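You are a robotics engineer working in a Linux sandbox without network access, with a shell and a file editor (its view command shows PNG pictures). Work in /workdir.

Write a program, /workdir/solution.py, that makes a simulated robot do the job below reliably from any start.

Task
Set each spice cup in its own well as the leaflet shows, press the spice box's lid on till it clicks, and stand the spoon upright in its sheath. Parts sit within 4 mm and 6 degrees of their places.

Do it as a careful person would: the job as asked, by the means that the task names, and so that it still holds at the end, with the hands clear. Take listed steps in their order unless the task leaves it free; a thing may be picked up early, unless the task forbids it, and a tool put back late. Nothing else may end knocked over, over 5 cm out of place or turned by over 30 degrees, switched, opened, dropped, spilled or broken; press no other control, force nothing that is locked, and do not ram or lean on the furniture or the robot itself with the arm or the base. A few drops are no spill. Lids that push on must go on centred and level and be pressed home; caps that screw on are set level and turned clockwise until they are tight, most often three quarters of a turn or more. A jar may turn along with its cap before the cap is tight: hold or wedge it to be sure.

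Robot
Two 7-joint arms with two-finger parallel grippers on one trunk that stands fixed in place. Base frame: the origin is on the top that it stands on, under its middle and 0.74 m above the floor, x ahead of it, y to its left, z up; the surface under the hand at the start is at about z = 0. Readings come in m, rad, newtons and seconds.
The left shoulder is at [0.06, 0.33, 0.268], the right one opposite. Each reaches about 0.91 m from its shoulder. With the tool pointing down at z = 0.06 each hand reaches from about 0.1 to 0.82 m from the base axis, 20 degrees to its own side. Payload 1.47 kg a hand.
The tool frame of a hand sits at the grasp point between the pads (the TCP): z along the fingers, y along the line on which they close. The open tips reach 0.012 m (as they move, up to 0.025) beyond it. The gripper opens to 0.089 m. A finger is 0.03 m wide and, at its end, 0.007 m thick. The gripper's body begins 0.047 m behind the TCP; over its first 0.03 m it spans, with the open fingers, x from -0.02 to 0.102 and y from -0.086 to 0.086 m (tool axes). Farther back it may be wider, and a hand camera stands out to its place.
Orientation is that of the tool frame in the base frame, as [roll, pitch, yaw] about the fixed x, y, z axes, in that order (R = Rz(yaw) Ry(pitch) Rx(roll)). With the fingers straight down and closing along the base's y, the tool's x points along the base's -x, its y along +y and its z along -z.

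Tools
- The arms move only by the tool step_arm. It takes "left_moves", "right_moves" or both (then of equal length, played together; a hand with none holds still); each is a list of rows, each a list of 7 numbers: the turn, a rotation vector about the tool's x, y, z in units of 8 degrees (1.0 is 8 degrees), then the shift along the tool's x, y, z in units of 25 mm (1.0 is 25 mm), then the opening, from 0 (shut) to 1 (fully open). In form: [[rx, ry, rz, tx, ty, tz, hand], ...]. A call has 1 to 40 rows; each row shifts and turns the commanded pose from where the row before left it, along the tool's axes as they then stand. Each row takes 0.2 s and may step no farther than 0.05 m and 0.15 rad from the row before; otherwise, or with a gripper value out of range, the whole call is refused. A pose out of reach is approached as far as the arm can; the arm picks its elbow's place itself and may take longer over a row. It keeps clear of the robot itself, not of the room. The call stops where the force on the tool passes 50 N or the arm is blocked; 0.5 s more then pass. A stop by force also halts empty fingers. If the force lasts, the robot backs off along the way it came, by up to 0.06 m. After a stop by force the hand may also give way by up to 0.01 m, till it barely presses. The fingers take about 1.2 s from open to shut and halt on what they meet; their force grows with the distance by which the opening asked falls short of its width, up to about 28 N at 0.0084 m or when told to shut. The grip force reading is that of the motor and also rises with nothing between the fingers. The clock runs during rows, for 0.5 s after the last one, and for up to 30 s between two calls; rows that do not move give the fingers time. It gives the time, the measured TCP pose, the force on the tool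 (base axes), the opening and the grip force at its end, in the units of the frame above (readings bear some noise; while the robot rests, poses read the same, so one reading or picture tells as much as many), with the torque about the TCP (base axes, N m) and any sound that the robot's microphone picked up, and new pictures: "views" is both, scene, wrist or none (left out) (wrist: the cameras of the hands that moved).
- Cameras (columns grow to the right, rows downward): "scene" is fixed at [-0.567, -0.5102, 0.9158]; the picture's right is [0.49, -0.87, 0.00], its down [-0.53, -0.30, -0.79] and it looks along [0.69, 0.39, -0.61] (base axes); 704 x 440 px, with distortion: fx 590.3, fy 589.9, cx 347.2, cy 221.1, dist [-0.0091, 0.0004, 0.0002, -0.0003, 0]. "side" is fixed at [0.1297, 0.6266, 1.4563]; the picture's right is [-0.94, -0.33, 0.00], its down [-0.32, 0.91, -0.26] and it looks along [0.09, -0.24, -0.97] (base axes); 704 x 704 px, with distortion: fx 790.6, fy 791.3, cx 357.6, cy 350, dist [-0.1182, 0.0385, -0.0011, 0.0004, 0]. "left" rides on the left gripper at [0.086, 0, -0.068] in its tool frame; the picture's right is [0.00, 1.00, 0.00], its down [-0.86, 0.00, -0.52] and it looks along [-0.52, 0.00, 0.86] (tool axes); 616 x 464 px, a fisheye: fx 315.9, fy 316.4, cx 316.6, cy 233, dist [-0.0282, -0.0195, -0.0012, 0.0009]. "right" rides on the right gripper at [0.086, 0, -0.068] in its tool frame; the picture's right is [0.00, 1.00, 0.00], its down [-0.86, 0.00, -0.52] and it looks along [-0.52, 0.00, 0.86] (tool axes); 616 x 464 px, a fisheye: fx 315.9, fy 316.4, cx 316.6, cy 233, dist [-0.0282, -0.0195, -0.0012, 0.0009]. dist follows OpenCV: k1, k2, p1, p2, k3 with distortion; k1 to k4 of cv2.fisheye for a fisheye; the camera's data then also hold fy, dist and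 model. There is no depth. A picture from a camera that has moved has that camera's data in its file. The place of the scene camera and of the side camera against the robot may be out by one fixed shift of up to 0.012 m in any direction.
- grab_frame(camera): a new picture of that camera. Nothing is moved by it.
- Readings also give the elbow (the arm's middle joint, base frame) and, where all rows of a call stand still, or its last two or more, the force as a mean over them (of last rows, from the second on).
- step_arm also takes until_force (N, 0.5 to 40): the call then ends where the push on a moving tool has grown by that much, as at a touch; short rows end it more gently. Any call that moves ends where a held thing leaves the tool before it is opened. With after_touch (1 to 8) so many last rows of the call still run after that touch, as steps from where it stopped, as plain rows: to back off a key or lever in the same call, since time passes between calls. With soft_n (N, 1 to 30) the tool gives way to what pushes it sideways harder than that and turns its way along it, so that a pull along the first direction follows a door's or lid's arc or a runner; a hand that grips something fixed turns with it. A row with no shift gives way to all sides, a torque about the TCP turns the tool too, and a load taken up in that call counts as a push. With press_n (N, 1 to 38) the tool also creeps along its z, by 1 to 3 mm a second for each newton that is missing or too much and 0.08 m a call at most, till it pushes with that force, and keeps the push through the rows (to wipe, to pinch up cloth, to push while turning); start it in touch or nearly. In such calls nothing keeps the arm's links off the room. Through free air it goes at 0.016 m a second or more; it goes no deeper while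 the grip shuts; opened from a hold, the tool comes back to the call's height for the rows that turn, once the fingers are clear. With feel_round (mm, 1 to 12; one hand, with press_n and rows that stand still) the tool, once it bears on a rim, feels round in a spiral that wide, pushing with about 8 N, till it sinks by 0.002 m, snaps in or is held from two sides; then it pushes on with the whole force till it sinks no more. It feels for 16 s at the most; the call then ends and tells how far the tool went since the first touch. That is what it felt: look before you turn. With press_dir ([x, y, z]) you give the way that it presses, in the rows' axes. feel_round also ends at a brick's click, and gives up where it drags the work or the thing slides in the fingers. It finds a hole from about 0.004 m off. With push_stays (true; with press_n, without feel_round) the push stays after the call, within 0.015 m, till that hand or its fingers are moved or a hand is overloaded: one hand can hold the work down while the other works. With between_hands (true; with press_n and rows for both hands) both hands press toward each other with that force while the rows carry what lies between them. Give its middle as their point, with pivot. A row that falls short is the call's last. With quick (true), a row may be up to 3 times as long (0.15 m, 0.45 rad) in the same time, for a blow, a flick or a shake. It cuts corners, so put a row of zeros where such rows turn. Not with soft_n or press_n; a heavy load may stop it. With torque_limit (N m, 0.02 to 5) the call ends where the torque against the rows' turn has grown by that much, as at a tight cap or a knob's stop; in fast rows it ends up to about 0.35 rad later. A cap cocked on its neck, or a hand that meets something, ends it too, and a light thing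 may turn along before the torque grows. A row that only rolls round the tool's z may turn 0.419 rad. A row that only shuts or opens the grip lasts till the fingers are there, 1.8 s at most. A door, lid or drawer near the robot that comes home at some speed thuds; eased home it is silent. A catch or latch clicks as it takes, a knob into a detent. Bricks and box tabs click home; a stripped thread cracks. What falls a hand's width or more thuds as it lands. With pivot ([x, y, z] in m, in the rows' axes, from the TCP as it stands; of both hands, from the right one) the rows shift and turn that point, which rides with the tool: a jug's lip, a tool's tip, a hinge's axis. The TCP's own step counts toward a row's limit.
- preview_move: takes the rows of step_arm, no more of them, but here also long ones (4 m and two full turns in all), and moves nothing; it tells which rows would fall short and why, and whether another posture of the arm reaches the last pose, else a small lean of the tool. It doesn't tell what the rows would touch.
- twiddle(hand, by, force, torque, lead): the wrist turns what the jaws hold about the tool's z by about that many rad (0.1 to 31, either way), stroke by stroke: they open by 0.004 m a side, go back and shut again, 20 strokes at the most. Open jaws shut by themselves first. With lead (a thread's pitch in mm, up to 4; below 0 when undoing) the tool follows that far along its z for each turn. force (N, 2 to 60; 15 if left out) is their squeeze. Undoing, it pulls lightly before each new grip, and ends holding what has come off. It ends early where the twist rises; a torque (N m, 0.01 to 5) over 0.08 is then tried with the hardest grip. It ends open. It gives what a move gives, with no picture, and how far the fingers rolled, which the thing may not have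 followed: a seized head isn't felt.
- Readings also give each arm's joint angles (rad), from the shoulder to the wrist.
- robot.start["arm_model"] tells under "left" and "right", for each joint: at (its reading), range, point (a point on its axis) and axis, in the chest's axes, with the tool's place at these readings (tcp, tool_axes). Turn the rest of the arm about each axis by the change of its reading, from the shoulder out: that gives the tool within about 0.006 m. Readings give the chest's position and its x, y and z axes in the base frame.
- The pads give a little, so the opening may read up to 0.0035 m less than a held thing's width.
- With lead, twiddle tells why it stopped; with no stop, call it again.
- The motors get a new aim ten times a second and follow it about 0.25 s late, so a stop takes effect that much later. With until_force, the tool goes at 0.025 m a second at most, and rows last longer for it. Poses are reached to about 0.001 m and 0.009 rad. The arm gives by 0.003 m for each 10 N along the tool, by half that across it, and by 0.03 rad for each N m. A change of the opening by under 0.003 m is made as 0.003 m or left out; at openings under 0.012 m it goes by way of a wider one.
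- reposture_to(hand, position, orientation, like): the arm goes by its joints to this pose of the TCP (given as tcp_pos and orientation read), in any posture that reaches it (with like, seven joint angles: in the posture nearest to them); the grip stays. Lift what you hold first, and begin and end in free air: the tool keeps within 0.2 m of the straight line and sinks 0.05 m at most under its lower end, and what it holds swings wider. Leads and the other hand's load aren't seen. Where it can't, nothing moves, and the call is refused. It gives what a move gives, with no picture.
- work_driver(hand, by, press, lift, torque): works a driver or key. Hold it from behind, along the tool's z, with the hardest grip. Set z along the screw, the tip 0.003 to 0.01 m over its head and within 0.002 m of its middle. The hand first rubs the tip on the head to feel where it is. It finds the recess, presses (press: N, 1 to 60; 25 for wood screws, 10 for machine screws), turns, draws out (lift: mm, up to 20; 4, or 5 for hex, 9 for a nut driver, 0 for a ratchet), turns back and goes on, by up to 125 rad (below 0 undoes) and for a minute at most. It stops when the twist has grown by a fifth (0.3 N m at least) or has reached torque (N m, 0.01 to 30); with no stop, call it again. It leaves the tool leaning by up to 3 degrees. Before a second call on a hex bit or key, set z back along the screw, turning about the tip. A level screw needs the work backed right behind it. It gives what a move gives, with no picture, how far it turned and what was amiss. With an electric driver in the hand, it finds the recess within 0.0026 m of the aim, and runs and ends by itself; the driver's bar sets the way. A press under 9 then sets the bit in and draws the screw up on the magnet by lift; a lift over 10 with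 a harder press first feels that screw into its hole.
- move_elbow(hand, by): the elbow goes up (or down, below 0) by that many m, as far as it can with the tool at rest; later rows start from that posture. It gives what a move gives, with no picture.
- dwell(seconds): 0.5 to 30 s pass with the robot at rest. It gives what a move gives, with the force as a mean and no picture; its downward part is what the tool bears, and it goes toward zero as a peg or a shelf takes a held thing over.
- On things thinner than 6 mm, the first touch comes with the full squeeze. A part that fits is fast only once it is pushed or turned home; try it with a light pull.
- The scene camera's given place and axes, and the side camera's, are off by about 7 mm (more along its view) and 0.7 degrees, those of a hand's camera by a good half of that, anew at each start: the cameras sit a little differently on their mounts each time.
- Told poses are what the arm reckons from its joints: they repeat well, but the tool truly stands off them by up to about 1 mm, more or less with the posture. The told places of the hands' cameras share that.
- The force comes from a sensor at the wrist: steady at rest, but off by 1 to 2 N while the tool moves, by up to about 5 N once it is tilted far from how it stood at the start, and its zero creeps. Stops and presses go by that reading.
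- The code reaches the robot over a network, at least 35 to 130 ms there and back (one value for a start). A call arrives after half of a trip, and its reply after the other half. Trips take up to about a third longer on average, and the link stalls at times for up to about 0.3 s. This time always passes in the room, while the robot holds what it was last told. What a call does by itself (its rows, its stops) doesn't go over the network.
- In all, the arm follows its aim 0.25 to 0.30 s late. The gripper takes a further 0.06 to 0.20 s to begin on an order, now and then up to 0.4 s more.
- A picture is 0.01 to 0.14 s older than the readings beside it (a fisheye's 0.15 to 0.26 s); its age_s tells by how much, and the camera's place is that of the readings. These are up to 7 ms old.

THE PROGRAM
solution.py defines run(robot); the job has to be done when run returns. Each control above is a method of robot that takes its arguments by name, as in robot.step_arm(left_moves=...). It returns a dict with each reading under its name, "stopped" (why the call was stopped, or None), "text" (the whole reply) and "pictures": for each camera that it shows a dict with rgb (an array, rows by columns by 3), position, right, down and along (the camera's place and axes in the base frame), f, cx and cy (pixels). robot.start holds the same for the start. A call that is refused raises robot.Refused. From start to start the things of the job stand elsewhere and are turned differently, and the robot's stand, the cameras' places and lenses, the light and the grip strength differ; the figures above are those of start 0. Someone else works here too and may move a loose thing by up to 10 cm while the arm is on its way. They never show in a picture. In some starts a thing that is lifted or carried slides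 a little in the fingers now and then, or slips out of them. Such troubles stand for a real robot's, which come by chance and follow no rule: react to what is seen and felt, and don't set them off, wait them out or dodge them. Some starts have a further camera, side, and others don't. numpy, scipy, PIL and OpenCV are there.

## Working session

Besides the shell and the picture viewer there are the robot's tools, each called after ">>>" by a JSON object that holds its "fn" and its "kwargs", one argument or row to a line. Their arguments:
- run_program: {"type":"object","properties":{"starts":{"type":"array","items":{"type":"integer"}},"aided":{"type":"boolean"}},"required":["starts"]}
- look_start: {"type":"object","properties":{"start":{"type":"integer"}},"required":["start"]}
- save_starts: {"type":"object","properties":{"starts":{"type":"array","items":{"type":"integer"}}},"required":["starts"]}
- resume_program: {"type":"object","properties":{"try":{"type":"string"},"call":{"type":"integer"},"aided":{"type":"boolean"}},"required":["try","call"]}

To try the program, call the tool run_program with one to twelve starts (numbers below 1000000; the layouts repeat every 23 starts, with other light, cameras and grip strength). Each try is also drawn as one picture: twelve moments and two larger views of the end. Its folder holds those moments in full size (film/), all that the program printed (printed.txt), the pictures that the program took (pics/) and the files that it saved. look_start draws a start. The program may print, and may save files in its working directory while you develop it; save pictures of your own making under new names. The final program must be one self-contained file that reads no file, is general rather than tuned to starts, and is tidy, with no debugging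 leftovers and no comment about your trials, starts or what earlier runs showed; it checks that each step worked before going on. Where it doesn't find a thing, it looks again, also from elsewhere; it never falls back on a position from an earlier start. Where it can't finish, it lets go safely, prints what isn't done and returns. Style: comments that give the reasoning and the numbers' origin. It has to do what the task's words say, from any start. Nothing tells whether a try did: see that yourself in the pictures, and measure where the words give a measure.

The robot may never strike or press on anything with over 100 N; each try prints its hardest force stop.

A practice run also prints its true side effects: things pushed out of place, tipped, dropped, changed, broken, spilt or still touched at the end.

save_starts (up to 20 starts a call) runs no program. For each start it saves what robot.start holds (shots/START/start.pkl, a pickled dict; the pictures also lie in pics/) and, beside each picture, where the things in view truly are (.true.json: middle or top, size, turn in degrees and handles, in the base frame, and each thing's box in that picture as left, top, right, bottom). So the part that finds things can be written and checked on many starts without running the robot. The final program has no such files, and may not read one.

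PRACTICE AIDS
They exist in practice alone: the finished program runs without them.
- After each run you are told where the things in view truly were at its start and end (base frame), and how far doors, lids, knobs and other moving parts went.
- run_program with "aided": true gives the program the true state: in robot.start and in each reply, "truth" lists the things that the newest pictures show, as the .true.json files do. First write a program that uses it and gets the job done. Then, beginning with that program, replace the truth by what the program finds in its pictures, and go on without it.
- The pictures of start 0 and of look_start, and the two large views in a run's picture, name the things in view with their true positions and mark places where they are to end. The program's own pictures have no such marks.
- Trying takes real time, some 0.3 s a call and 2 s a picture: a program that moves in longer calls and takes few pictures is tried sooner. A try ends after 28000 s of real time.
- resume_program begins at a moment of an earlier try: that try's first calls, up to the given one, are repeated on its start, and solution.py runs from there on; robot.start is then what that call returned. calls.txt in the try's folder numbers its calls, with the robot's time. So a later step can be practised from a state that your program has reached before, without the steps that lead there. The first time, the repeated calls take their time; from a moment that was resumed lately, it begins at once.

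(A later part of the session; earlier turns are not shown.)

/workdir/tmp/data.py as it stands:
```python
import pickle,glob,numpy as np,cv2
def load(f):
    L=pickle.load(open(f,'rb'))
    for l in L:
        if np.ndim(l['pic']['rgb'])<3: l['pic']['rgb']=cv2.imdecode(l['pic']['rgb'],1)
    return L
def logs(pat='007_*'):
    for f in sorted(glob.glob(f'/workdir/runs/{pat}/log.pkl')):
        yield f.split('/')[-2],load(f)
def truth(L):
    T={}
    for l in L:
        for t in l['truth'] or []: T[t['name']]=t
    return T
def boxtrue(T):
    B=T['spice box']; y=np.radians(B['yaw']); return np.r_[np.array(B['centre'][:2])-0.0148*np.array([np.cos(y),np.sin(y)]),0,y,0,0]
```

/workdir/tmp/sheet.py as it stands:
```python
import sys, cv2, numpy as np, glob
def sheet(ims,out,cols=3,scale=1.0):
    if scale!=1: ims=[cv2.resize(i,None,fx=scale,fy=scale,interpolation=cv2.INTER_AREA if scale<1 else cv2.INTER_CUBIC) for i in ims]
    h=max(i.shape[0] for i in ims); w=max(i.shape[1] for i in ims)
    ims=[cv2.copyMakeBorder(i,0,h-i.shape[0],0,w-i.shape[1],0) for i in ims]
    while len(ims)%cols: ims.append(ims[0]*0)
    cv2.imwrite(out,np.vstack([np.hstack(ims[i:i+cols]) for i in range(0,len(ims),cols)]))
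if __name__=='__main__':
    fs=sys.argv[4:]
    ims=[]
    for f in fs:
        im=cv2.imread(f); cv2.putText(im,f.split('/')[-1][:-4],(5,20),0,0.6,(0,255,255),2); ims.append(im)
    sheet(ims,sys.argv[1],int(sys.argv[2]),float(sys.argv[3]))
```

```bash
cd /workdir; cat src/e_table.py; sed -n 1,330p src/f_job.py
```

```text
# ----------------------------------------------------------------------------------- the table

CELL = 0.005
GRID = np.stack(np.meshgrid(np.arange(-0.2, 1.05, CELL), np.arange(-0.6, 0.95, CELL),
                            indexing="ij"), -1)  # a little more than the hands reach

# The robot's own parts as upright cylinders (x, y, radius, top): the arms' bases, the foot of its
# mast, the two ends of the plate on that, and the pole, which leans back by 14 degrees.
ROBOT = [(0.06, 0.33, 0.06, 0.33), (0.06, -0.33, 0.06, 0.33),
         (0, 0, 0.045, 0.1), (0.05, 0, 0.037, 0.1), (-0.09, 0, 0.04, 0.1),
         *((-0.02 - 0.25 * (top - 0.2), 0, 0.025, top) for top in (0.2, 0.3, 0.4, 0.5))]


class Table:
    """What is known of the table: the places of the parts and where it was seen to be bare."""

    def __init__(self):
        self.box = None
        self.loose = {}  # places of the standing cups, the lid, and the spoon in its stand
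        self.lost = {}  # last known places of parts that slipped or are no longer seen there
        self.stand = None  # its place once the spoon is out of it
        self.seated = []  # the cups in their wells
        self.closed = False
        self.bare = np.zeros(GRID.shape[:2], bool)
        self.room = np.ones(GRID.shape[:2])

    @property
    def filled(self):
        return [WELLS[name] for name in self.seated]

    def home(self, name):
        """Where a part is to be set down. The leaflet has the spoon's bowl edgewise to the box."""
        if name == "lid":
            return upright(self.box, LID_REST)
        if name == "spoon":
            return upright(sheath_centre(self.box), FLOOR, self.box[3])
        return upright(well_centre(self.box, WELLS[name]), FLOOR)

    def is_home(self, name, place):
        """A lid with one side up on the box's rim is tilted by only 2 degrees."""
        return (np.linalg.norm(place[:3] - self.home(name)[:3]) < 0.004
                and tilt_of(place) < (1.2 * DEG if name == "lid" else UPRIGHT_ENOUGH))

    def lose(self, name, place):
        self.loose.pop(name, None)
        self.lost[name] = place

    def confirm_box(self, view, hidden=()):
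        """Measure the box afresh; False if it is no longer where it was."""
        if self.closed:  # the lid's height depends on how far it has been pressed
            fit = fit_edges([view], CLOSED_BOX_EDGES, self.box, [0.003, 0.003, 0.001, 0.01, 0, 0],
                            hidden=hidden)
        else:
            fit = fit_box([view], self.box, self.filled, hidden, [0.003, 0.003, 0, 0.01, 0, 0])
        print("box", ((fit.x - self.box) * 1e3).round(1), round(fit.quality, 2), round(fit.shown, 2))  # DEV
        if fit.quality < 0.55 or distance(fit.x, self.box) > 0.004:
            return False
        self.box = upright(fit.x, turn=fit.x[3])
        return True

    def spot_box(self, view, hidden=()):
        """Search the whole picture for the box; says whether it was found."""
        fit = spot_closed_box(view, hidden) if self.closed else spot_box(view, self.filled, hidden)
        if fit:
            self.box = fit.x[:6]
        return bool(fit) and self.confirm_box(view, hidden)

    def posts(self, without=None):
        """The robot and the parts as upright cylinders (x, y, radius, top)."""
        posts = [*ROBOT, (*self.box[:2], BOX_R, BOX_SHOULDER),
                 (*sheath_centre(self.box), SHEATH_R, SHEATH_TOP)]
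        posts += [(*well_centre(self.box, well), CUP_R, FLOOR + CUP_H) for well in self.filled]
        stand = (np.sqrt(2) * STAND_HALF, STAND_H)
        sizes = {"lid": [(LID_R, LID_H), (KNOB_R, KNOB_TOP)],
                 "spoon": [stand, (BOWL_HALF_W, FLOOR + SPOON_L)]}
        if self.closed:
            posts += [(*self.box[:2], radius, LID_REST + top) for radius, top in sizes["lid"]]
        if self.stand is not None:
            posts.append((*self.stand[:2], *stand))
        for name, place in self.loose.items():
            if name != without:
                posts += [(*place[:2], *size) for size in sizes.get(name, [(CUP_R, CUP_H)])]
        return np.array(posts)

    def lookalikes(self):
        """Bodies round the known things that could be taken for a fallen part, or hide some of it."""
        cups = [*map(self.home, self.seated),
                *(place for name, place in self.loose.items() if name in WELLS)]
        bodies = [put(ring(CUP_R + 0.003, CUP_H), *frame(cup)) for cup in cups]
        bodies.append(cylinder(SHEATH_R, 0, SHEATH_TOP, sheath_centre(self.box)))
        return bodies + [put(1.1 * STAND_BODY, *frame(stand))
                         for stand in (self.stand, self.loose.get("spoon")) if stand is not None]

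    def bodies(self):
        """The robot and the known parts, 4 mm oversize."""
        return [cylinder(radius + 0.004, 0, top + 0.004, centre)
                for *centre, radius, top in self.posts()]

    def strays(self, views):
        """Places of unknown things as big as a cup or the spoon, where the table was bare."""
        found = []
        for view in views:
            things = ndimage.binary_opening((view.layers["thing"] > 0) & view.masked(self.bodies()))
            labels, _ = ndimage.label(things)
            sizes = np.bincount(labels.ravel(), things.ravel())
            sizes[labels[~ndimage.binary_erosion(view.clear, iterations=2)]] = 0  # these go on unseen
            for label in np.flatnonzero(sizes > 100):
                rays = view.rays(np.argwhere(labels == label)[:, ::-1])
                # What shows of such a thing is about a cup's radius up.
                patch = view.eye + rays * (CUP_R - view.eye[2]) / np.minimum(rays[:, 2:], -0.01)
                spot = patch.mean(0)
                if (0.015 < distance(patch, spot).max() < 0.07 and self.room_at(patch).min() > 0
                        and all(distance(spot, other) > 0.04 for other in found)):
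                    found.append(spot)
        print("strays", np.round(found, 3).tolist())  # DEV
        return found

    def note(self, views, wanted=(*WELLS, "lid", "spoon")):
        """Take in what the pictures show; returns the names of the loose parts seen."""
        def slant(view, place):
            return distance(view.eye, place) / view.eye[2]

        sightings = sorted(((slant(view, place), place, tint) for view in views
                            for place, tint in spot_cups(view)
                            if distance(place, self.box) > BOX_R), key=lambda each: each[0])
        cups = []  # each cup's place comes from its steepest view, its colour from them all
        for _, place, _ in sightings:
            if all(distance(place, other) > CUP_R for other, _ in cups):
                tints = [tint for _, at, tint in sightings if distance(at, place) < CUP_R]
                cups.append((place, np.median(tints, 0)))
        seen = self._name_cups(cups)

        finders = {"lid": spot_lid}
        if self.stand is None:  # from above, the stand looks much the same without the spoon
            finders["spoon"] = partial(spot_stand, cups=[place for place, _ in cups])
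        for name in set(finders) & set(wanted):
            fits = [(view, fit.x) for view in views if (fit := finders[name](view))
                    and distance(fit.x, self.box) > BOX_R]
            if fits:
                seen[name] = min(fits, key=lambda each: slant(*each))[1]
        self.loose.update(seen)
        self._map_bare(views)
        return set(seen)

    def _name_cups(self, cups):
        """Match cups to spices, one each, by colour; a cup that has not moved tends to its name."""
        names = [name for name in WELLS if name not in self.seated]
        if not cups or not names:
            return {}
        gaps = np.array([[spice_gap(tint, name) for name in names] for _, tint in cups])
        moved = np.array([[name in self.loose and distance(place, self.loose[name]) > CUP_R
                           for name in names] for place, _ in cups])
        return {names[column]: cups[row][0]
                for row, column in zip(*linear_sum_assignment(gaps + 0.1 * moved))
                if gaps[row, column] < 0.4}

    def _map_bare(self, views):
        """Map where there is table or a known part, and how far that is from anything else."""
        for view in views:
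            pixels = view.project(np.dstack([GRID, np.zeros(GRID.shape[:2])]))
            self.bare |= ((view.values(view.layers["table"], pixels) > 0.5)
                          & view.values(view.clear, pixels, 0)
                          & (distance(GRID, view.eye) < 1.6 * view.eye[2]))
        for *centre, radius, _ in self.posts():
            self.bare |= distance(GRID, centre) < radius + 0.01
        # Specks and slivers under 35 mm across are shadows and glints.
        bare = cv2.morphologyEx(self.bare.astype(np.uint8), cv2.MORPH_CLOSE, np.ones((7, 7))) > 0
        self.room = CELL * (ndimage.distance_transform_edt(bare) - ndimage.distance_transform_edt(~bare))

    def room_at(self, points):
        """Distance to the nearest unknown thing or to the table's edge; below zero beyond that."""
        cells = (points[..., :2] - GRID[0, 0]) / CELL
        return ndimage.map_coordinates(self.room, [cells[..., 0], cells[..., 1]], order=1)

    def tall_room(self, points):
        """The least room that these points have from the wall and from the leaflet.

        The leaflet is whatever hides the table within 0.25 m of the wall. It is 0.27 m high and
        leans back by 1 in 2, so a point is before it if the table is bare down that slope.
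        """
        flat, z = points[:, :2], points[:, 2]
        wall = WALL - flat @ TO_WALL
        leaflet = np.max([wall - 0.25, z - 0.27, self.room_at(flat),
                          0.9 * self.room_at(flat - z[:, None] / 2 * TO_WALL)], 0)
        return min(wall.min(), leaflet.min())

    def crowding(self, points, without=None, margin=MARGIN):
        """A cost for coming within the margin of things; meeting one outweighs some near misses."""
        posts = self.posts(without)
        gaps = np.maximum(distance(points[:, None], posts) - posts[:, 2],
                          points[:, None, 2] - posts[:, 3]).min(0)
        gaps = np.append(gaps, self.tall_room(points))
        return np.sum(np.maximum(0, 1 - gaps / margin) ** 2) + 3 * np.sum(gaps < 0)

    def clear_height(self, path, radius):
        """The height for the foot of a part that is carried along these points.

        It clears by 12 mm whatever the part draws near to, and always the height of a cup, in
        case one was moved into the way. No higher, so that a part that slips has not far to fall.
        """
        posts = self.posts()
        gaps = distance(np.array(path)[:, None], posts) - posts[:, 2] - radius
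        near = gaps.min(0) < np.clip(gaps[0] - 0.002, 0.005, 0.03)
        return max([FLOOR + CUP_H, *posts[near, 3]]) + 0.012

    def free_spots(self, arm, radius):
        """The best places to set down such a part and take it again, each with a cost."""
        spots = GRID[::6, ::6].reshape(-1, 2)
        posts = self.posts()
        gap = (distance(spots[:, None], posts) - posts[:, 2]).min(1) - radius
        reach = distance(spots, arm.shoulder)
        lack = sum(np.maximum(0, want) for want in
                   (0.05 - gap, radius + 0.07 - self.room_at(spots), spots @ TO_WALL + 0.27 - WALL,
                    0.25 - reach, reach - 0.6, 0.16 - spots[:, 0],
                    -np.sign(arm.shoulder[1]) * spots[:, 1] - 0.05))
        costs = 20 * lack + distance(spots, arm.pose)
        return [(costs[index], spots[index]) for index in np.argsort(costs)[:50]]

    def finger_room(self, pose, width):
        """The least gap from fingers that are down in the box to its rim or to a cup in it."""
        tips, fingers = (put(block(np.linspace(-FINGER_HALF, FINGER_HALF, 7),
                                   np.array([-1, 1]) * (width / 2 + thick), [0]),
                             np.array(pose[:3]), tool_axes(pose.yaw, 0))
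                         for thick in (TIP_THICK, FINGER_THICK))
        # RIM_R is the middle of a wall that is 3 mm thick.
        return min([RIM_R - 0.0015 - distance(tips, self.box).max(),
                    *(distance(fingers, well_centre(self.box, well)).min() - CUP_R
                      for well in self.filled)])

# ------------------------------------------------------------------------------------- the job

# Poses (heading in degrees, reach, lean in degrees) from which each camera, 0.33 m up, sees its
# side of the table. They keep the right hand off the wall and both off the robot's mast.
SURVEY = {"right": [(50, 0.42, -16), (80, 0.33, -8)],
          "left": [(30, 0.28, 0), (30, 0.48, -16), (-5, 0.5, -16), (-40, 0.4, -16), (-65, 0.28, 0)]}
SECOND_SURVEY = {"right": [(35, 0.26, 0), (60, 0.26, 8), (80, 0.26, 0)],
                 "left": [(85, 0.28, 0), (50, 0.42, -8), (10, 0.6, -16), (-15, 0.3, 0),
                          (-50, 0.36, 8)]}
CUP_RELEASE = 0.0555  # frees the cup by 1.7 mm a side; the next cup is only 12 mm from it
CUP_NARROW = 0.0585  # the opening to come down with where there is no room for the usual one
# Between two cups the fingers fit only if they stand out toward the rim, where the gap widens.
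# The cup is then held this far from the middle of the pads, which are 30 mm wide.
ASIDE = 0.0075
HOVER = 0.11  # how far back from a grasp the hand comes in, along its fingers
TRIES = 6


class Job:
    def __init__(self, robot):
        self.table = Table()
        self.arms = [Arm(robot, side, self.table) for side in ("right", "left")]
        self.arm = self.arms[-1]  # the one at work; the other is parked
        self.failed_poses = []

    def use(self, arm):
        if arm is not self.arm:
            self.arm.park()
            self.arm.go(self.arm.at(*IDLE[self.arm.name]), 0.04)
            self.arm = arm
        return arm

    def arm_for(self, place):
        return self.use(min(self.arms, key=lambda arm: distance(arm.shoulder, place)))

    # Looking.

    def sweep(self, survey):
        views = []
        for arm in self.arms:
            self.use(arm).park()
            arm.opening = FULL_OPENING
            for heading, reach, lean in survey[arm.name]:
                arm.go(arm.at(heading * DEG, reach, 0.33, 0, lean * DEG), 0.04)
                views.append(arm.look())
        return views

    def look_down(self, place, z, twist=0.0):
        """A picture from over a place; the camera's tilt puts it a little behind the TCP."""
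        arm = self.arm
        arm.travel(arm.over(place[:2] + 0.015 * unit(arm.heading(place) + twist), z, twist))
        return arm.look()

    def prepare(self):
        """Find the box, calibrate each hand's camera on it, and find the other parts."""
        for arm in self.arms:
            arm.park()
        views = []
        for survey in (SURVEY, SECOND_SURVEY):
            views += self.sweep(survey)
            if fit := best_fit(filter(None, map(spot_box, views)), 0):
                break
        else:
            raise Setback("the box is not found")
        self.table.box = fit.x[:6]
        for arm in reversed(self.arms):
            views += self.calibrate(self.use(arm))
        self.table.note(views)

    def calibrate(self, arm):
        """Views from two heights and three sides tell the mount's errors from the box's place."""
        for _ in range(3):
            box = self.table.box[:2]
            views = [self.look_down(box - back * unit(arm.heading(box)), z, twist * DEG)
                     for back, z, twist in ((0, 0.3, 0), (0, 0.16, 0), (0.07, 0.17, 80),
                                            (0.07, 0.17, -80))]
            fit = fit_mount(views)
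            print("calibrate", fit and round(fit.quality, 2))  # DEV
            # The box may have been moved between the views; then they do not all agree.
            if fit and fit.quality > 0.72:
                self.table.box, arm.mount[:] = fit.x[:6], fit.x[6:]
                return views
            if latest := next(filter(None, map(spot_box, reversed(views))), None):
                self.table.box = latest.x[:6]
        raise Setback(f"the {arm.name} camera cannot be calibrated on the box")

    def hidden(self, view):
        return self.arm.hold.bodies(view) if self.arm.hold else []

    def find_box(self):
        """Look for the box from higher up, where the view takes in the 10 cm it may have gone."""
        print("MOVED box?")  # DEV
        arm, table = self.arm, self.table
        arm.rise(0.22)
        for twist in (0, 70, -70, 140):
            view = self.look_down(table.box, 0.25, twist * DEG)
            if table.spot_box(view, self.hidden(view)):
                return
        raise Setback("the box is not found")

    def look_round(self, spot, sides):
        """Slanting pictures of a spot from these directions."""
        arm, views = self.arm, []
        for twist in sorted(wrap(np.array(sides) * DEG - arm.heading(spot))):
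            arm.travel(arm.over(spot[:2] + 0.06 * unit(arm.heading(spot) + twist), 0.15, twist))
            views.append(arm.look())
        return views

    def spot_fallen(self, name, views, near):
        table = self.table
        if name == "lid":
            return spot_fallen_lid(views, near)
        if name == "spoon":
            return spot_fallen_spoon(views, near, table.lookalikes())
        return spot_fallen_cup(views, name, near, table.lookalikes(), table.bodies())

    def find_fallen(self, name, spot):
        """Look at a spot from all round for a part that is not standing on the table."""
        arm = self.arm_for(spot)
        arm.rise()
        arm.opening = FULL_OPENING
        sides = arm.heading(spot) / DEG + np.array([-135, -45, 45, 135])
        views, ends = [], None
        for _ in range(3):  # each round is centred on what the last has found, till two agree
            # The spoon is carved out of its views, and the more of them the better.
            views = self.look_round(spot, sides) + (views if name == "spoon" else [])
            fit = self.spot_fallen(name, views, spot)
            # The leaflet's printed cups look like real ones, but are not over bare table.
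            if not fit or self.table.room_at(fit.x[None])[0] < 0:
                break
            foot, axes = frame(fit.x)
            before, ends = ends, np.array([foot, foot + PARTS[name].height * axes[:, 2]])
            print("MOVED fallen", name, ends.mean(0).round(4), round(tilt_of(fit.x) / DEG), round(fit.quality, 2))  # DEV
            if before is not None and np.linalg.norm(ends - before, axis=1).max() < 0.012:
                return fit.x
            spot = ends.mean(0)
            sides = np.arctan2(axes[1, 2], axes[0, 2]) / DEG + np.array([-120, -30, 30, 120])
        return None

    def search(self, name):
        """Find a part, round its last known place first and then all over the table."""
        table, last = self.table, self.table.lost.get(name)

        def look_near():
            self.arm_for(last).rise(0.33)
            self.arm.opening = FULL_OPENING
            return [self.look_down(last, 0.33, twist * DEG) for twist in (-45, 45)]

        looks = [partial(self.sweep, SECOND_SURVEY), partial(self.sweep, SURVEY)]
        for look in looks if last is None else [look_near, *looks]:
            views = look()
            if name in table.note(views, [name]):
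                return table.loose[name]
            spots = [spot for spot in table.strays(views)
                     if any(distance(spot, arm.shoulder) < 0.8 for arm in self.arms)][:3]
            if look is look_near:  # what lies in or on a known thing is no stray
                spots = [] if name == "lid" else sorted(spots, key=partial(distance, last))
                spots += [last, table.box]
            for spot in spots:
                if (place := self.find_fallen(name, spot)) is not None:
                    table.lose(name, place)
                    return place
        raise Setback(f"the {name} is not found")

    # Taking and setting down.

    def choose(self, options, margin=MARGIN):
        """Of the (cost, hold, place, yaw) offered, the best for which the hand has room and reach."""
        arm, rated = self.arm, []
        for cost, hold, place, yaw in options:
            pose = hold.pose(place, yaw)
            twist = wrap(yaw - arm.heading(place))
            # With the wrist nearer than this to the base, the elbow swings far out behind.
            wrist = distance(backed(pose, HAND[0]), arm.shoulder) - HAND[1] * np.cos(pose.lean)
            if wrist > 0.14 and abs(twist) < TWISTS[-1] + DEG:
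                poses = [backed(pose, by) for by in (0, HOVER / 2, HOVER)]
                if arm.hold:  # it is brought there at the lean that it has
                    poses.append(pose._replace(z=pose.z + 0.06, lean=arm.pose.lean))
                points = np.vstack([hand_points(each, hold.opening) for each in poses])
                if self.table.tall_room(points) < -0.005:  # as much as the map may be out
                    continue
                cost += self.table.crowding(points, hold.name, margin) + 0.05 * twist ** 2
                cost += 0.5 * sum(distance(pose, bad) < 0.02 and abs(wrap(yaw - bad.yaw)) < 0.4
                                  for bad in self.failed_poses)
                rated.append((cost, hold, place, pose, twist))
        for cost, hold, place, pose, twist in sorted(rated, key=lambda each: each[0])[:60]:
            if arm.reaches(arm.over(place, TRAVEL_Z, twist), backed(pose, HOVER), pose):
                print("chosen", round(cost, 2), round(twist / DEG), round(pose.lean / DEG), hold.x[0], hold.opening)  # DEV
                return hold, place, pose.yaw
        raise Setback("no grasp or place is within reach")

    def approach(self, name, place, holds):
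        """Hover over a part, ready for the best of the (cost, hold) that holds offers."""
        arm = self.arm_for(place)
        arm.rise()
        arm.travel(arm.over(place, TRAVEL_Z))
        arm.square_up()
        hold = self.choose((cost, hold, hold.place, hold.yaw)
                           for cost, hold in holds(name, place))[0]
        self.failed_poses.append(hold.grasp)  # till the part is in the hand
        arm.opening = hold.opening
        twist = wrap(hold.yaw - arm.heading(place))
        if abs(twist - arm.polar(arm.pose)[3]) > 45 * DEG:
            arm.travel(arm.over(place, TRAVEL_Z, twist))
        arm.go(backed(hold.grasp, HOVER), detour=True)
        return hold

    def take(self, hold):
        """From a hover: look once more from just over the part, go down round it and grip it."""
        arm, table, part, name = self.arm, self.table, hold.part, hold.name
        arm.go(backed(hold.grasp, hold.depth + 0.015), 0.015)
        if name in table.loose:  # a fallen part has only just been measured, and from several sides
            view, slack = arm.look(), [0.003, 0.003, 0, 0, 0, 0]
            if part is SPOON:
                fit = fit_cover([view], [*SPOON_BODIES, STAND_BODY - [0, 0, FLOOR]], [hold.place],
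                                slack)
            else:
                fit = part.fit([view], hold.place, slack)
            print("pre", name, ((fit.x - hold.place)[:2] * 1e3).round(1), round(fit.quality, 2))  # DEV
            if fit.quality < 0.55 or distance(fit.x, hold.place) > 0.005:
                table.lose(name, hold.place)
                raise Setback(f"the {name} is not where it was")
            hold.place = fit.x
        if arm.feel(hold.grasp) > 0.004:
            raise Setback(f"a finger met something at the {name}")
        if abs(arm.grip(0.0) - part.width) > 0.004:
            arm.grip(hold.opening)
            raise Setback(f"the fingers missed the {name}")
        view = arm.look()
        hold.close_on(arm.pose, view)
        self.failed_poses.clear()
        arm.hold = hold
        if part is SPOON and name in table.loose:
            table.stand = table.loose[name]
        table.lose(name, hold.place)

    def leaning_holds(self, name, place, most):
        """Near its base the hand has to lean outward and at full stretch inward, by up to most."""
        outward = 1 if distance(place, self.arm.shoulder) < 0.5 else -1
        for twist, degrees in product(TWISTS[::3], range(5, most + 1, 5)):
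            yaw = self.arm.heading(place) + twist
            lean = outward * np.sign(np.cos(twist)) * degrees * DEG
            yield 0.3 + 0.5 * abs(lean) + (outward * lean < 0), Hold(name, place, yaw, lean)

    def fallen_holds(self, name, place):
        """Holds whose pads meet a tilted part about squarely, with the camera on its top's side."""
        leans = LEANS[LEANS > -40 * DEG]
        for yaw, lean in product(self.arm.heading(place) + TWISTS, leans):
            tilt, roll = tilts_for(place, yaw)
            if abs(roll) < 18 * DEG and -30 * DEG < tilt < 190 * DEG:
                cost = 3 * abs(roll) + 2 * abs(lean - tilt)
                yield cost, Hold(name, place, yaw, lean)
                if name in WELLS and abs(lean - tilt) < 6 * DEG:  # it may be among those in the box
                    for aside in (0, ASIDE, -ASIDE):
                        yield cost + 0.3, Hold(name, place, yaw, lean, aside, CUP_NARROW)
                if name == "spoon" and abs(lean) < DEG:
                    yield cost + 0.3, Hold(name, place, yaw, part=CRAMPED_SPOON)
        if name in WELLS and abs(tilt_of(place) - np.pi / 2) < 10 * DEG:
            # As a last resort it is taken by its ends, only to be laid where there is more room.
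            middle = put(np.array([0, 0, CUP_H / 2]), *frame(place))
            lying = upright(middle, middle[2] - CUP_R, np.arctan2(place[5], place[4]))
            for turn, lean in product((0, np.pi), np.arange(-35, 36, 5) * DEG):
                yield 5 + abs(lean), Hold(name, lying, lying[3] + turn, lean, part=LYING_CUP)

    def fetch(self, name, holds):
        """Take a cup or the lid, ready to be put in place; False if it has fallen into that."""
        table = self.table
        for _ in range(6):
            place = table.loose[name] if name in table.loose else self.search(name)
            if table.is_home(name, place):
                return False
            standing = name in table.loose
            hold = self.approach(name, place, holds if standing else self.fallen_holds)
            if standing:  # it may have been moved while the arm was on its way
                if name not in table.note([self.arm.look()], [name]):
                    table.lose(name, place)
                if name not in table.loose or distance(table.loose[name], place) > 0.012:
                    print("MOVED", name)  # DEV
                    continue
                hold.place = table.loose[name]
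            self.take(hold)
            if name == "lid" or standing and abs(hold.x[5]) < UPRIGHT_ENOUGH:
                return True
            self.set_aside()  # a leaning hand has no room in the box, so it takes the cup anew
        raise Setback(f"the {name} cannot be taken upright")

    def carry(self, place, yaw):
        """Lift the held part just clear of what lies on the way and bring it over the place."""
        arm, hold = self.arm, self.arm.hold
        goal, radius = hold.pose(place, yaw), max(hold.part.radius, 0.04)
        tipping = abs(goal.lean - arm.pose.lean)
        way = [arm.foot, *arm.path(goal), *arm.path(*arm.route(goal)), place]
        height = self.table.clear_height([each[:2] for each in way], radius) + radius * tipping
        if arm.foot[2] < height:
            arm.lift(height - arm.foot[2])
        goal = goal._replace(z=goal.z + height - place[2])
        if tipping > 20 * DEG:  # the hand leans over only where its room has been checked
            arm.go(goal._replace(lean=arm.pose.lean), 0.02, detour=True)
        arm.go(goal, 0.02, detour=tipping <= 20 * DEG)

    def lower(self, place, yaw):
        """Set the held part down at that place; returns how much higher it came to rest."""
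        arm = self.arm
        arm.feel(arm.hold.pose(raised(place, -0.005), yaw), 3.0)
        print("high", round((arm.foot[2] - place[2]) * 1e3, 1))  # DEV
        return arm.foot[2] - place[2]

    def let_go(self, opening):
        arm = self.arm
        depth, arm.hold = arm.hold.depth, None
        arm.grip(opening)
        arm.go(backed(arm.pose, depth + 0.012), 0.006)

    def set_aside(self):
        """Set the held part down on a free piece of the table, with room to spare for the hand."""
        arm, hold, table = self.arm, self.arm.hold, self.table
        _, place, yaw = self.choose(
            ((cost, hold, hold.resting(spot, yaw), yaw)
             for cost, spot in table.free_spots(arm, max(hold.part.radius, 0.04))
             for yaw in arm.heading(spot) + TWISTS[3::6]), margin=0.035)
        self.carry(place, yaw)
        arm.go(hold.pose(raised(place, 0.035), yaw), 0.01)  # high enough for any slide in the hand
        self.lower(place, yaw)
        table.lose(hold.name, place)
        if not tilt_of(place) and hold.part is not LYING_CUP:
            table.loose[hold.name] = place
        self.let_go(hold.part.opening)

    def put_home(self, hover, leeway, choose_yaw):
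```

```bash
cd /workdir; sed -n 330,570p src/f_job.py; cat tmp/dev.py | head -120
```

```text
    def put_home(self, hover, leeway, choose_yaw):
        """Line the held part up that far over its place, and lower it to within the leeway of it."""
        arm, hold, table = self.arm, self.arm.hold, self.table
        for _ in range(4):
            yaw = choose_yaw()
            self.carry(table.home(hold.name), yaw)
            for _ in range(2):  # the second look is from nearer, and sees any late slide
                view = arm.look()
                hold.measure(view, table.lookalikes())
                if not table.confirm_box(view, self.hidden(view)):
                    self.find_box()
                    break
                arm.go(hold.pose(raised(table.home(hold.name), hover), yaw), 0.008)
            else:
                if -0.003 < self.lower(table.home(hold.name), yaw) < leeway:
                    return
        raise Setback(f"the {hold.name} does not go down into its place")

    def roomiest_yaw(self):
        arm, home = self.arm, self.table.home(self.arm.hold.name)
        return self.choose((0.0, arm.hold, home, yaw) for yaw in arm.heading(home) + TWISTS)[2]

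    # The leaflet's steps.

    def plan_seat(self, hold):
        """The cost and the yaw that leave the fingers room in the box and the hand outside it."""
        table, home = self.table, self.table.home(hold.name)
        heading = self.arm.heading(home)

        def cost(twist):
            pose = hold.pose(home, heading + twist)
            points = hand_points(pose, CUP_RELEASE)
            return (max(0.0, 1 - table.finger_room(pose, CUP_RELEASE) / 0.004)
                    + table.crowding(points[points[:, 2] > 0.06]) + 0.04 * twist ** 2)

        return min((cost(twist), heading + twist) for twist in TWISTS)

    def cup_holds(self, name, place):
        aside = min((0.0, ASIDE, -ASIDE), key=lambda aside: (
            self.plan_seat(Hold(name, place, 0.0, aside=aside))[0] + 0.15 * (aside != 0)))
        for yaw in self.arm.heading(place) + TWISTS[::3]:
            yield 0.0, Hold(name, place, yaw, aside=aside)
            yield 0.3, Hold(name, place, yaw, aside=aside, opening=CUP_NARROW)
        yield from self.leaning_holds(name, place, 35)

    def seat_cup(self, name):
        table = self.table
        if name not in table.seated:
            if self.fetch(name, self.cup_holds):
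                # A cup that misses its well stands 18 mm too high. One that is up to 11 mm short is
                # well inside it, with a finger's step on the next cup, and slides down when let go.
                self.put_home(WELL_TOP - FLOOR + 0.008, 0.012,
                              lambda: self.plan_seat(self.arm.hold)[1])
                self.let_go(CUP_RELEASE)
            table.seated.append(name)
        self.check_cup(name)

    def check_cup(self, name):
        arm, table = self.arm, self.table
        arm.rise(0.14)
        for again in (False, True):
            if again:
                self.find_box()
            home = table.home(name)
            view = self.look_down(home, 0.16) if again else arm.look()
            fit = fit_cup([view], home, [0.002, 0.002, 0, 0, 0, 0])
            print("cup", name, ((fit.x - home)[:2] * 1e3).round(1), round(fit.quality, 2))  # DEV
            if fit.quality > 0.57 and table.is_home(name, fit.x):  # an empty well gives 0.5
                return
        table.seated.remove(name)
        table.lose(name, home)
        raise Setback(f"the {name} is not seen in its well")

    def lid_holds(self, name, place):
        for yaw in self.arm.heading(place) + TWISTS[::3]:
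            yield 0.0, Hold(name, place, yaw)
        yield from self.leaning_holds(name, place, 20)

    def close_box(self):
        table = self.table
        if not table.closed:
            if self.fetch("lid", self.lid_holds):
                for arm in self.arms:
                    arm.clicks = 0
                # A lid that rides on the rim instead of going round it stands 7 mm too high.
                self.put_home(0.018, 0.004, self.roomiest_yaw)
                self.let_go(LID.opening)
            table.closed = True
        if not (self.check_lid() and self.press_lid() and self.check_lid()):
            table.closed = False
            table.lose("lid", table.home("lid"))
            raise Setback("the lid is not on the box as it should be")

    def check_lid(self):
        """Whether the lid lies level and centred on the box, which may have been moved with it."""
        arm, table = self.arm, self.table
        arm.rise(0.15)
        arm.opening = FULL_OPENING
        view = self.look_down(table.box, 0.15, arm.polar(arm.pose)[3])
        if not table.confirm_box(view):
            try:
                self.find_box()
            except Setback:
                return False
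            view = self.look_down(table.box, 0.15)
        fit = fit_lid([view], table.home("lid"), [0.003] * 3 + [0, 0.03, 0.03])
        print("lid", ((fit.x - table.home("lid")) * 1e3).round(1), fit.quality)  # DEV
        return fit.quality > 0.6 and table.is_home("lid", fit.x)

    def press_lid(self):
        """Press on the middle of the knob with the shut fingers, harder each time, till it clicks."""
        arm = self.arm
        top = Pose(*self.table.box[:2], LID_REST + KNOB_TOP + tip_reach(0), arm.pose.yaw)
        arm.grip(0.0)
        arm.go(top._replace(z=top.z + 0.008), 0.015)
        arm.feel(top._replace(z=top.z - 0.006))
        if abs(arm.pose.z - top.z) > 0.004:
            raise Setback("the knob is not felt where it was seen")
        for force in (20, 30, 40):
            arm.feel(top._replace(z=top.z - 0.02), force)
            print("press", force, arm.reply.get("heard"), arm.pose.z - top.z)  # DEV
            arm.go(top._replace(z=top.z + 0.004), 0.008)
            if any(each.clicks for each in self.arms):
                return True
        return False

    def spoon_holds(self, name, place):
        """From above, the pads take the bowl by its faces, from either side.

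        At full stretch the hand has to lean, and may have to come askew and turn the bowl square.
        """
        if tilt_of(place) > 25 * DEG:
            yield from self.fallen_holds(name, place)
            return
        home = self.table.home(name)
        for turn, askew, lean in product((0.0, np.pi), np.arange(-50, 51, 25) * DEG,
                                         np.arange(-20, 21, 10) * DEG):
            yaw, twist = place[3] - turn + askew, wrap(home[3] - turn - self.arm.heading(home))
            hold = Hold(name, place, yaw, tilts_for(place, yaw)[0] + lean)
            hold.x[3] = turn
            yield 0.05 * twist ** 2 + 4 * (abs(askew) + abs(lean)), hold

    def find_spoon(self):
        """The spoon's place. In its stand, two slanting views tell which way its bowl faces."""
        table = self.table
        for _ in range(3):
            place = table.loose["spoon"] if "spoon" in table.loose else self.search("spoon")
            if "spoon" not in table.loose:
                return place
            arm = self.arm_for(place)
            arm.rise()
            arm.opening = SPOON.opening
            views = [self.look_down(place, TRAVEL_Z, twist * DEG) for twist in (45, -45)]
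            if "spoon" in table.note(views[-1:], ["spoon"]):
                fit = fit_stand(views, table.loose["spoon"])
                print("stand", fit.x, fit.quality)  # DEV
                if fit.quality > 0.85:
                    table.loose["spoon"] = fit.x
                    return raised(fit.x, FLOOR)
            else:
                table.lose("spoon", place)
        raise Setback("the spoon does not stay in its place")

    def spoon_yaw(self):
        arm, home = self.arm, self.table.home("spoon")
        if abs(arm.hold.x[5]) > 25 * DEG:
            return self.roomiest_yaw()
        heading = arm.heading(home)
        return heading + np.clip(wrap(home[3] - arm.hold.x[3] - heading), *TWISTS[[0, -1]])

    def stand_spoon(self):
        """A spoon that was lying goes in from the side first, and is then set right from above."""
        table = self.table
        for _ in range(4):
            place = self.find_spoon()
            hold = self.approach("spoon", place, self.spoon_holds)
            self.take(hold)
            # Held by its foot, or over 15 degrees short of upright, it cannot enter the sheath.
            if hold.part is CRAMPED_SPOON or hold.x[5] < LEANS[0] - 15 * DEG:
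                self.set_aside()
                continue
            # A spoon that misses the sheath's mouth stands 36 mm too high.
            self.put_home(SHEATH_TOP - FLOOR + 0.012, 0.024, self.spoon_yaw)
            table.lose("spoon", table.home("spoon"))
            self.let_go(0.03)
            if abs(hold.x[5]) < 25 * DEG and self.check_spoon():
                return
        raise Setback("the spoon does not stand upright in its sheath")

    def check_spoon(self):
        """Seen from over the box, the spoon stands clear against the table."""
        arm, table, home = self.arm, self.table, self.table.home("spoon")
        arm.rise()
        views = [self.look_down(home, TRAVEL_Z, home[3] + side * DEG - arm.heading(home))
                 for side in (130, 230)]
        starts = [upright(home, FLOOR, home[3] + turn * DEG) for turn in range(0, 360, 45)]
        fit = fit_cover(views, SPOON_BODIES, starts, [0.002, 0.002, 0.002, 0.3, 0.05, 0.05],
                        hidden=table.lookalikes())
        print("spoon", ((fit.x - home) * 1e3).round(1), round(fit.quality, 2), round(fit.shown, 2))  # DEV
        return fit.quality > 0.6 and fit.shown > 0.3 and table.is_home("spoon", fit.x)

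    def persist(self, step):
        """Try a step till it works, each time with an empty hand."""
        for tries_left in reversed(range(TRIES)):
            try:
                if self.arm.hold:
                    self.set_aside()
                return step()
            except Setback as setback:
                print(f"Setback: {setback}.")
                if isinstance(setback, Slip):
                    self.table.lose(setback.name, setback.place)
                if not tries_left:
                    raise


def run(robot):
    job = Job(robot)
    steps = [("finding the parts", job.prepare),
             *((f"setting the {name} in its well", partial(job.seat_cup, name)) for name in WELLS),
             ("pressing the lid on", job.close_box),
             ("standing the spoon in its sheath", job.stand_spoon)]
    try:
        while steps:
            job.persist(steps[0][1])
            steps.pop(0)
    except Setback:
        print("Not done:", "; ".join(name for name, _ in steps))
        with suppress(Setback):
            if job.arm.hold:
                job.set_aside()
    with suppress(Setback):
        job.arm.park()

# ---- development harness (not part of the final program)
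import zlib as _zlib, base64 as _b64, pickle as _pickle, builtins as _b, traceback as _tb, sys as _sys, time as _time
_run = run
_STATE = None
_DROP = None
_MODEL = {'left': {'point': [[0.06, 0.33, 0.0]], 'axis': [[0.0, 0.0, -1.0]]}, 'right': {'point': [[0.06, -0.33, 0.0]], 'axis': [[0.0, 0.0, 1.0]]}}
def run(robot):
    global print
    out = open('out.txt', 'w'); log = []; calls = [0]; notes = []; last = {}
    def P(*a):
        _b.print(f'[{calls[0]}]', *a, file=out, flush=True)
        if str(a[0]).startswith(('Setback', 'Not', 'MOVED')): notes.append(f'[{calls[0]}] ' + ' '.join(map(str, a))[:90])
    print = P
    def stack():
        f = _sys._getframe(2); names = []
        while f and f.f_code.co_name != 'run':
            if f.f_code.co_name not in ('persist', 'snapped', 'step', '<listcomp>', '<lambda>'): names.append(f.f_code.co_name)
            f = f.f_back
        return '/'.join(names[::-1])
    rng = np.random.default_rng(_zlib.crc32(np.asarray(robot.start['pictures']['left']['rgb']).tobytes()) if not _STATE else 0)
    begin = dict(robot.start)
    if _STATE:
        fake = dict(right=[1, 0, 0], down=[0, 1, 0], along=[0, 0, 1], position=np.zeros(3))
        begin['pictures'] = dict(left=fake, right=fake); begin.setdefault('arm_model', _MODEL); begin.setdefault('chest position', [0, 0, .2679])
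    plan = _DROP(rng) if _DROP else {}
    class Spy:
        start = begin; Refused = robot.Refused
        def __getattr__(self, name):
            def call(**k):
                tag = stack(); arm = last.get('job') and last['job'].arm
                if name == 'step_arm' and tag.endswith('put_home/carry/go') and plan.get(arm.hold.name):
                    key = arm.name + '_moves'; rows = k[key]; where, lean, roll, dx, dy = plan[arm.hold.name].pop(0)
                    P('MOVED DROP', arm.hold.name, round(where, 2), round(lean), round(roll), round(dx, 3), round(dy, 3))
                    up = -(0.004 + arm.hold.part.radius * np.sin(np.radians(max(abs(lean), abs(roll))))) / 0.025
                    rows = rows[:max(1, int(len(rows) * where))] + [[0, 0, 0, dx / .1, dy / .1, up / 4, 0]] * 4 + [[roll / 80, lean / 80, 0, 0, 0, 0, 0]] * 10
                    for i in range(0, len(rows), 40): robot.step_arm(**{key: rows[i:i + 40]}); calls[0] += 1
                    robot.step_arm(**{key: [[0] * 6 + [min(1, (arm.hold.part.width + .03) / .089)]]}); calls[0] += 1
                    k = {key: [[-roll / 80, -lean / 80, 0, 0, 0, -0.12, 0.9]] * 10 + [[0] * 7] * 8}
                r = getattr(robot, name)(**k); calls[0] += 1
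                if name != 'preview_move':
                    h = k.get('hand') or ('left' if 'left_moves' in k else 'right')
                    _b.print(f"[{calls[0]}]    {tag} {h[0]} t={r['time']} p={r[h+'_tcp_pos']} w={r[h+'_grip_width']} F={r[h+'_force']} J={np.round(r[h+'_joint angles'],1).tolist()}",
                             r['stopped'] or '', r.get('heard') or '', file=out, flush=True)
                elif 'short' in r['text']: _b.print(f'[{calls[0]}]    preview', r['text'][:150], file=out)
                for cam, pic in r['pictures'].items():
                    log.append(dict(tag=tag, call=calls[0], cam=cam, pic=pic, state={a: v for a, v in r.items() if a not in ('pictures', 'truth')}, truth=r.get('truth')))
                return r
            return call
    _persist = Job.persist; index = [0]; snaps = {}
    state = _pickle.loads(_zlib.decompress(_b64.b64decode(_STATE))) if _STATE else None
    def persist(job, step):
        index[0] += 1; last['job'] = job
        if state and index[0] < state['index']: return
        if state and index[0] == state['index']:
            job.table.__dict__.update(state['table']); job.arm = job.arms[state['arm']]; calls[0] = state['call']
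            for a, m in zip(job.arms, state['mounts']): a.mount[:] = m; a.opening = float(a.read('grip_width'))
        def snapped():
            snaps[calls[0]] = _zlib.compress(_pickle.dumps(dict(index=index[0], call=calls[0], table=job.table.__dict__, arm=job.arms.index(job.arm), mounts=[a.mount for a in job.arms])))
            P('STEP', index[0]); return step()
        return _persist(job, snapped)
    Job.persist = persist
    t0 = _time.process_time()
    try: _run(Spy())
    except BaseException: P('Not done: crash'); _tb.print_exc(file=out); notes.append(_tb.format_exc()[-200:])
    for l in log: l['pic'] = dict(l['pic'], rgb=cv2.imencode('.png', np.asarray(l['pic']['rgb']))[1])
    _pickle.dump(log, open('log.pkl', 'wb')); _pickle.dump(snaps, open('snaps.pkl', 'wb'))
    _b.print(f'cpu {_time.process_time()-t0:.0f}', '; '.join(n[:60] for n in notes if 'Not' in n or 'Trace' in n or 'Error' in n), sum('Setback' in n for n in notes), 'setbacks')
```

```bash
cd /workdir; ls runs | tail -12; cat tmp/brief.sh; cat tmp/show.py; cat tmp/fal.py
```

```text
033_start119
033_start120
033_start121
033_start122
034_start121
034_start123
034_start124
034_start125
034_start126
034_start127
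034_start128
034_start129
#!/bin/bash
# brief.sh RUN [width] : non-motion lines, without routine ones
grep -v '^\[[0-9]*\]    ' /workdir/runs/$1/out.txt | grep -vE '^\[[0-9]+\] (box|STEP|high -?[01]\.|cup .* (0\.[7-9][0-9]*|1\.0)$|pre .* (0\.[89][0-9]*|1\.0)$|fallen cup \[\]|chosen 0\.[0-2])' | sed -E 's/np.float64\(([^)]*)\)/\1/g' | python3 -c "
import sys,re
for l in sys.stdin:
    l=l.rstrip()
    m=re.match(r'(\[\d+\] (lying|fallen) \w+) (\[\(.*)',l)
    if m: l=m.group(1)+' '+str(sorted(eval(m.group(3)),reverse=True)[:3])
    print(l[:${2:-150}])"
import sys,cv2
from data import *
from sheet import sheet
# show.py RUN cols scale call... (a-b for ranges)
L=load(glob.glob(f'/workdir/runs/{sys.argv[1]}*/log.pkl')[0]); want=[[int(x) for x in a.split('-')] for a in sys.argv[4:]]
ims=[]
for l in L:
    if any(w[0]<=l['call']<=w[-1] for w in want):
        im=l['pic']['rgb'][:,:,::-1].copy(); cv2.putText(im,f"{l['call']} {'/'.join(l['tag'].split('/')[-3:-1])}",(5,25),0,0.8,(0,255,255),2); ims.append(im)
sheet(ims,'/workdir/tmp/a.png',int(sys.argv[2]),float(sys.argv[3]))
# fal.py RUN name calls... : zoomed crops round the true place of a part
import sys
from lib import *
ims=[]
for spec in sys.argv[1:]:
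    run,name,rng=spec.split(':'); a,b=map(int,rng.split('-'))
    L,M=runlog(run); last=None
    for c,l in L.items():
        t=[t for t in l['truth'] or [] if t['name'].startswith(name)]
        if t: last=t[0]
        if a<=c<=b and last:
            v=mkview(l,M[l['cam']]); u=v.project(np.array(last['centre'])).astype(int); r=50
            u=np.clip(u,0,[615,463]); im=np.pad(v.picture['rgb'][:,:,::-1],((r,r),(r,r),(0,0)))[u[1]:u[1]+2*r,u[0]:u[0]+2*r]
            im=cv2.resize(im,None,fx=2,fy=2,interpolation=cv2.INTER_CUBIC); cv2.putText(im,f"{run[4:]} {c} t{last.get('tilt')}",(3,15),0,.5,(0,255,255),1); ims.append(im)
            if t: T=t[0]
    print(spec,T['centre'],T.get('tilt'))
sheet(ims,'/workdir/tmp/a.png',6,1.0)
```

```bash
cd /workdir/tmp; for s in 121 126 124 127 128; do echo "== $s"; ./brief.sh 034_start$s 130 | grep -n -A40 "DROP" | tail -32 | cut -d: -f2- | sed 's/^[0-9]*-//' ; done
```

```text
== 121
[70] MOVED DROP salt 0.45 -35 -19 -0.009 -0.002
 the salt slipped out of the fingers.
 a move was refused: row 1 steps farther than a row can; nothing moved.
 a move was refused: row 1 steps farther than a row can; nothing moved.
 a move was refused: row 1 steps farther than a row can; nothing moved.
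 a move was refused: row 1 steps farther than a row can; nothing moved.
 a move was refused: row 1 steps farther than a row can; nothing moved.
 setting the salt in its well; setting the chilli in its well; setting the turmeric in its well; setting the mustard
== 126
[103] MOVED DROP salt 0.86 14 -13 -0.006 0.013
 the salt slipped out of the fingers.
[111] strays []
[163] strays [[-0.019, 0.325, 0.026]]
[203] strays []
 the salt is not found.
[209] strays []
[220] fallen cup [(0.21, 0.71, 1.0, 62)]
[220] MOVED fallen salt [0.3415 0.2469 0.0324] 62 0.71
[232] fallen cup [(0.2, 0.7, 1.0, 88)]
[232] MOVED fallen salt [0.3794 0.2476 0.0257] 88 0.7
[286] strays [[-0.02, 0.325, 0.026]]
[326] strays []
 the salt is not found.
[332] strays []
[384] strays [[-0.02, 0.325, 0.026]]
[424] strays []
 the salt is not found.
[430] strays []
[483] strays [[-0.02, 0.324, 0.026]]
[523] strays []
 the salt is not found.
 setting the salt in its well; setting the chilli in its well; setting the turmeric in its well; setting the mustar
== 124
[231] MOVED fallen chilli [-0.1152  0.278   0.0294] 143 0.63
[268] strays [[-0.049, 0.259, 0.026]]
 the chilli is not found.
[285] strays [[-0.046, 0.259, 0.026]]
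[296] fallen cup [(0.67, 0.9, 0.84, 140), (0.6, 0.86, 0.41, 13)]
[296] MOVED fallen chilli [-0.0905  0.2778  0.0432] 140 0.9
[359] strays [[-0.02, 0.323, 0.026], [-0.056, 0.237, 0.026]]
[385] fallen cup [(0.36, 0.72, 0.41, 23), (0.24, 0.63, 0.96, 147)]
[385] MOVED fallen chilli [-0.0694  0.2497  0.0146] 23 0.72
[397] fallen cup [(0.21, 0.63, 0.4, 90)]
[397] MOVED fallen chilli [-0.0804  0.2777  0.026 ] 90 0.63
[435] strays [[-0.049, 0.259, 0.026]]
[447] fallen cup [(0.65, 0.88, 0.86, 140), (0.59, 0.85, 0.42, 13)]
[447] MOVED fallen chilli [-0.0989  0.2831  0.0386] 140 0.88
 the chilli is not found.
[465] strays [[-0.046, 0.259, 0.026]]
[477] fallen cup [(0.64, 0.89, 0.4, 20), (0.54, 0.82, 0.84, 141)]
[477] MOVED fallen chilli [-0.0614  0.2494  0.0174] 20 0.89
[489] fallen cup [(0.26, 0.65, 0.86, 113)]
[489] MOVED fallen chilli [0.008  0.2234 0.051 ] 113 0.65
[553] strays [[-0.02, 0.324, 0.026], [-0.056, 0.237, 0.026]]
[579] fallen cup [(0.29, 0.68, 0.8, 146)]
[579] MOVED fallen chilli [-0.0902  0.2686  0.0462] 146 0.68
[617] strays [[-0.05, 0.26, 0.026]]
[629] fallen cup [(0.62, 0.88, 0.4, 20), (0.53, 0.83, 0.81, 143)]
[629] MOVED fallen chilli [-0.0788  0.259   0.0072] 20 0.88
 the chilli is not found.
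[648] strays [[-0.046, 0.259, 0.026]]
[660] fallen cup [(0.63, 0.89, 0.8, 140), (0.54, 0.84, 0.8, 143)]
[660] MOVED fallen chilli [-0.0854  0.2757  0.0457] 140 0.89
[672] fallen cup [(0.26, 0.66, 0.81, 135)]
[723] strays [[-0.02, 0.323, 0.026], [-0.056, 0.238, 0.026]]
== 127
[100] MOVED fallen salt [0.3129 0.4001 0.021 ] 180 0.96
[105] chosen 5.41 0 25 0.0 0.07
[116] high 3.9
[124] strays [[0.323, 0.373, 0.026]]
[135] fallen cup [(1.06, 0.77, 1.0, 90), (1.06, 0.77, 1.0, 90)]
[135] MOVED fallen salt [0.3234 0.3719 0.026 ] 90 0.77
[147] fallen cup [(1.14, 0.79, 1.0, 90), (1.13, 0.78, 1.0, 90), (1.13, 0.78, 1.0, 90)]
[147] MOVED fallen salt [0.3225 0.3713 0.026 ] 90 0.79
[151] chosen 2.44 -60 25 0.0 0.07
[205] MOVED DROP chilli 0.72 -30 10 0.0 0.003
 the chilli slipped out of the fingers.
[217] strays []
[264] strays [[-0.018, 0.325, 0.026], [0.352, 0.267, 0.026]]
[316] strays []
 the chilli is not found.
[322] strays []
[371] strays [[-0.018, 0.325, 0.026], [0.352, 0.269, 0.026]]
[423] strays [[0.045, -0.054, 0.026]]
 the chilli is not found.
[447] strays []
[493] strays [[-0.018, 0.326, 0.026], [0.352, 0.267, 0.026]]
[545] strays []
 the chilli is not found.
[551] strays []
[600] strays [[-0.018, 0.326, 0.026], [0.352, 0.268, 0.026]]
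[652] strays []
 the chilli is not found.
[658] strays []
[707] strays [[-0.018, 0.325, 0.026], [0.351, 0.268, 0.026]]
[759] strays []
 the chilli is not found.
 setting the chilli in its well; setting the turmeric in its well; setting the mustard seed in its well; setting th
== 128
[116] MOVED fallen chilli [0.4685 0.106  0.0342] 58 0.91
[119] chosen 6.55 55 25 0.0 0.07
 a finger met something at the chilli.
[129] strays []
[138] fallen cup [(0.93, 0.97, 1.0, 58), (0.91, 0.96, 1.0, 58), (0.91, 0.96, 1.0, 58)]
[138] MOVED fallen chilli [0.4684 0.1062 0.0343] 58 0.97
[147] fallen cup [(0.86, 0.93, 1.0, 58), (0.86, 0.93, 1.0, 58), (0.86, 0.93, 1.0, 58)]
[147] MOVED fallen chilli [0.4684 0.1063 0.0344] 58 0.93
[150] chosen 7.05 55 25 0.0 0.07
 a finger met something at the chilli.
[160] strays []
[169] fallen cup [(0.89, 0.94, 1.0, 58), (0.89, 0.94, 1.0, 58), (0.89, 0.94, 1.0, 58)]
[169] MOVED fallen chilli [0.4689 0.106  0.0344] 58 0.94
[178] fallen cup [(0.93, 0.97, 1.0, 58), (0.93, 0.97, 1.0, 58), (0.88, 0.94, 1.0, 58)]
[178] MOVED fallen chilli [0.4688 0.1063 0.0341] 58 0.97
[181] chosen 7.57 55 25 0.0 0.07
 a finger met something at the chilli.
[191] strays []
[200] fallen cup [(0.89, 0.94, 1.0, 58), (0.84, 0.92, 1.0, 58), (0.82, 0.91, 1.0, 58)]
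[200] MOVED fallen chilli [0.4685 0.1062 0.0345] 58 0.94
[208] fallen cup [(0.88, 0.94, 1.0, 58), (0.88, 0.94, 1.0, 58), (0.84, 0.92, 1.0, 58)]
[208] MOVED fallen chilli [0.4685 0.1061 0.0342] 58 0.94
[211] chosen 8.03 55 25 0.0 0.07
 a finger met something at the chilli.
[222] strays []
[231] fallen cup [(0.93, 0.97, 1.0, 58), (0.91, 0.96, 1.0, 58), (0.91, 0.96, 1.0, 58)]
[231] MOVED fallen chilli [0.4687 0.1061 0.0345] 58 0.97
[240] fallen cup [(0.79, 0.9, 1.0, 58), (0.77, 0.88, 1.0, 58), (0.74, 0.87, 1.0, 58)]
[240] MOVED fallen chilli [0.4685 0.1062 0.0339] 58 0.9
[243] chosen 8.62 55 25 0.0 0.07
 a finger met something at the chilli.
 setting the chilli in its well; setting the turmeric in its well; setting the mustard seed in its well; setting th
```

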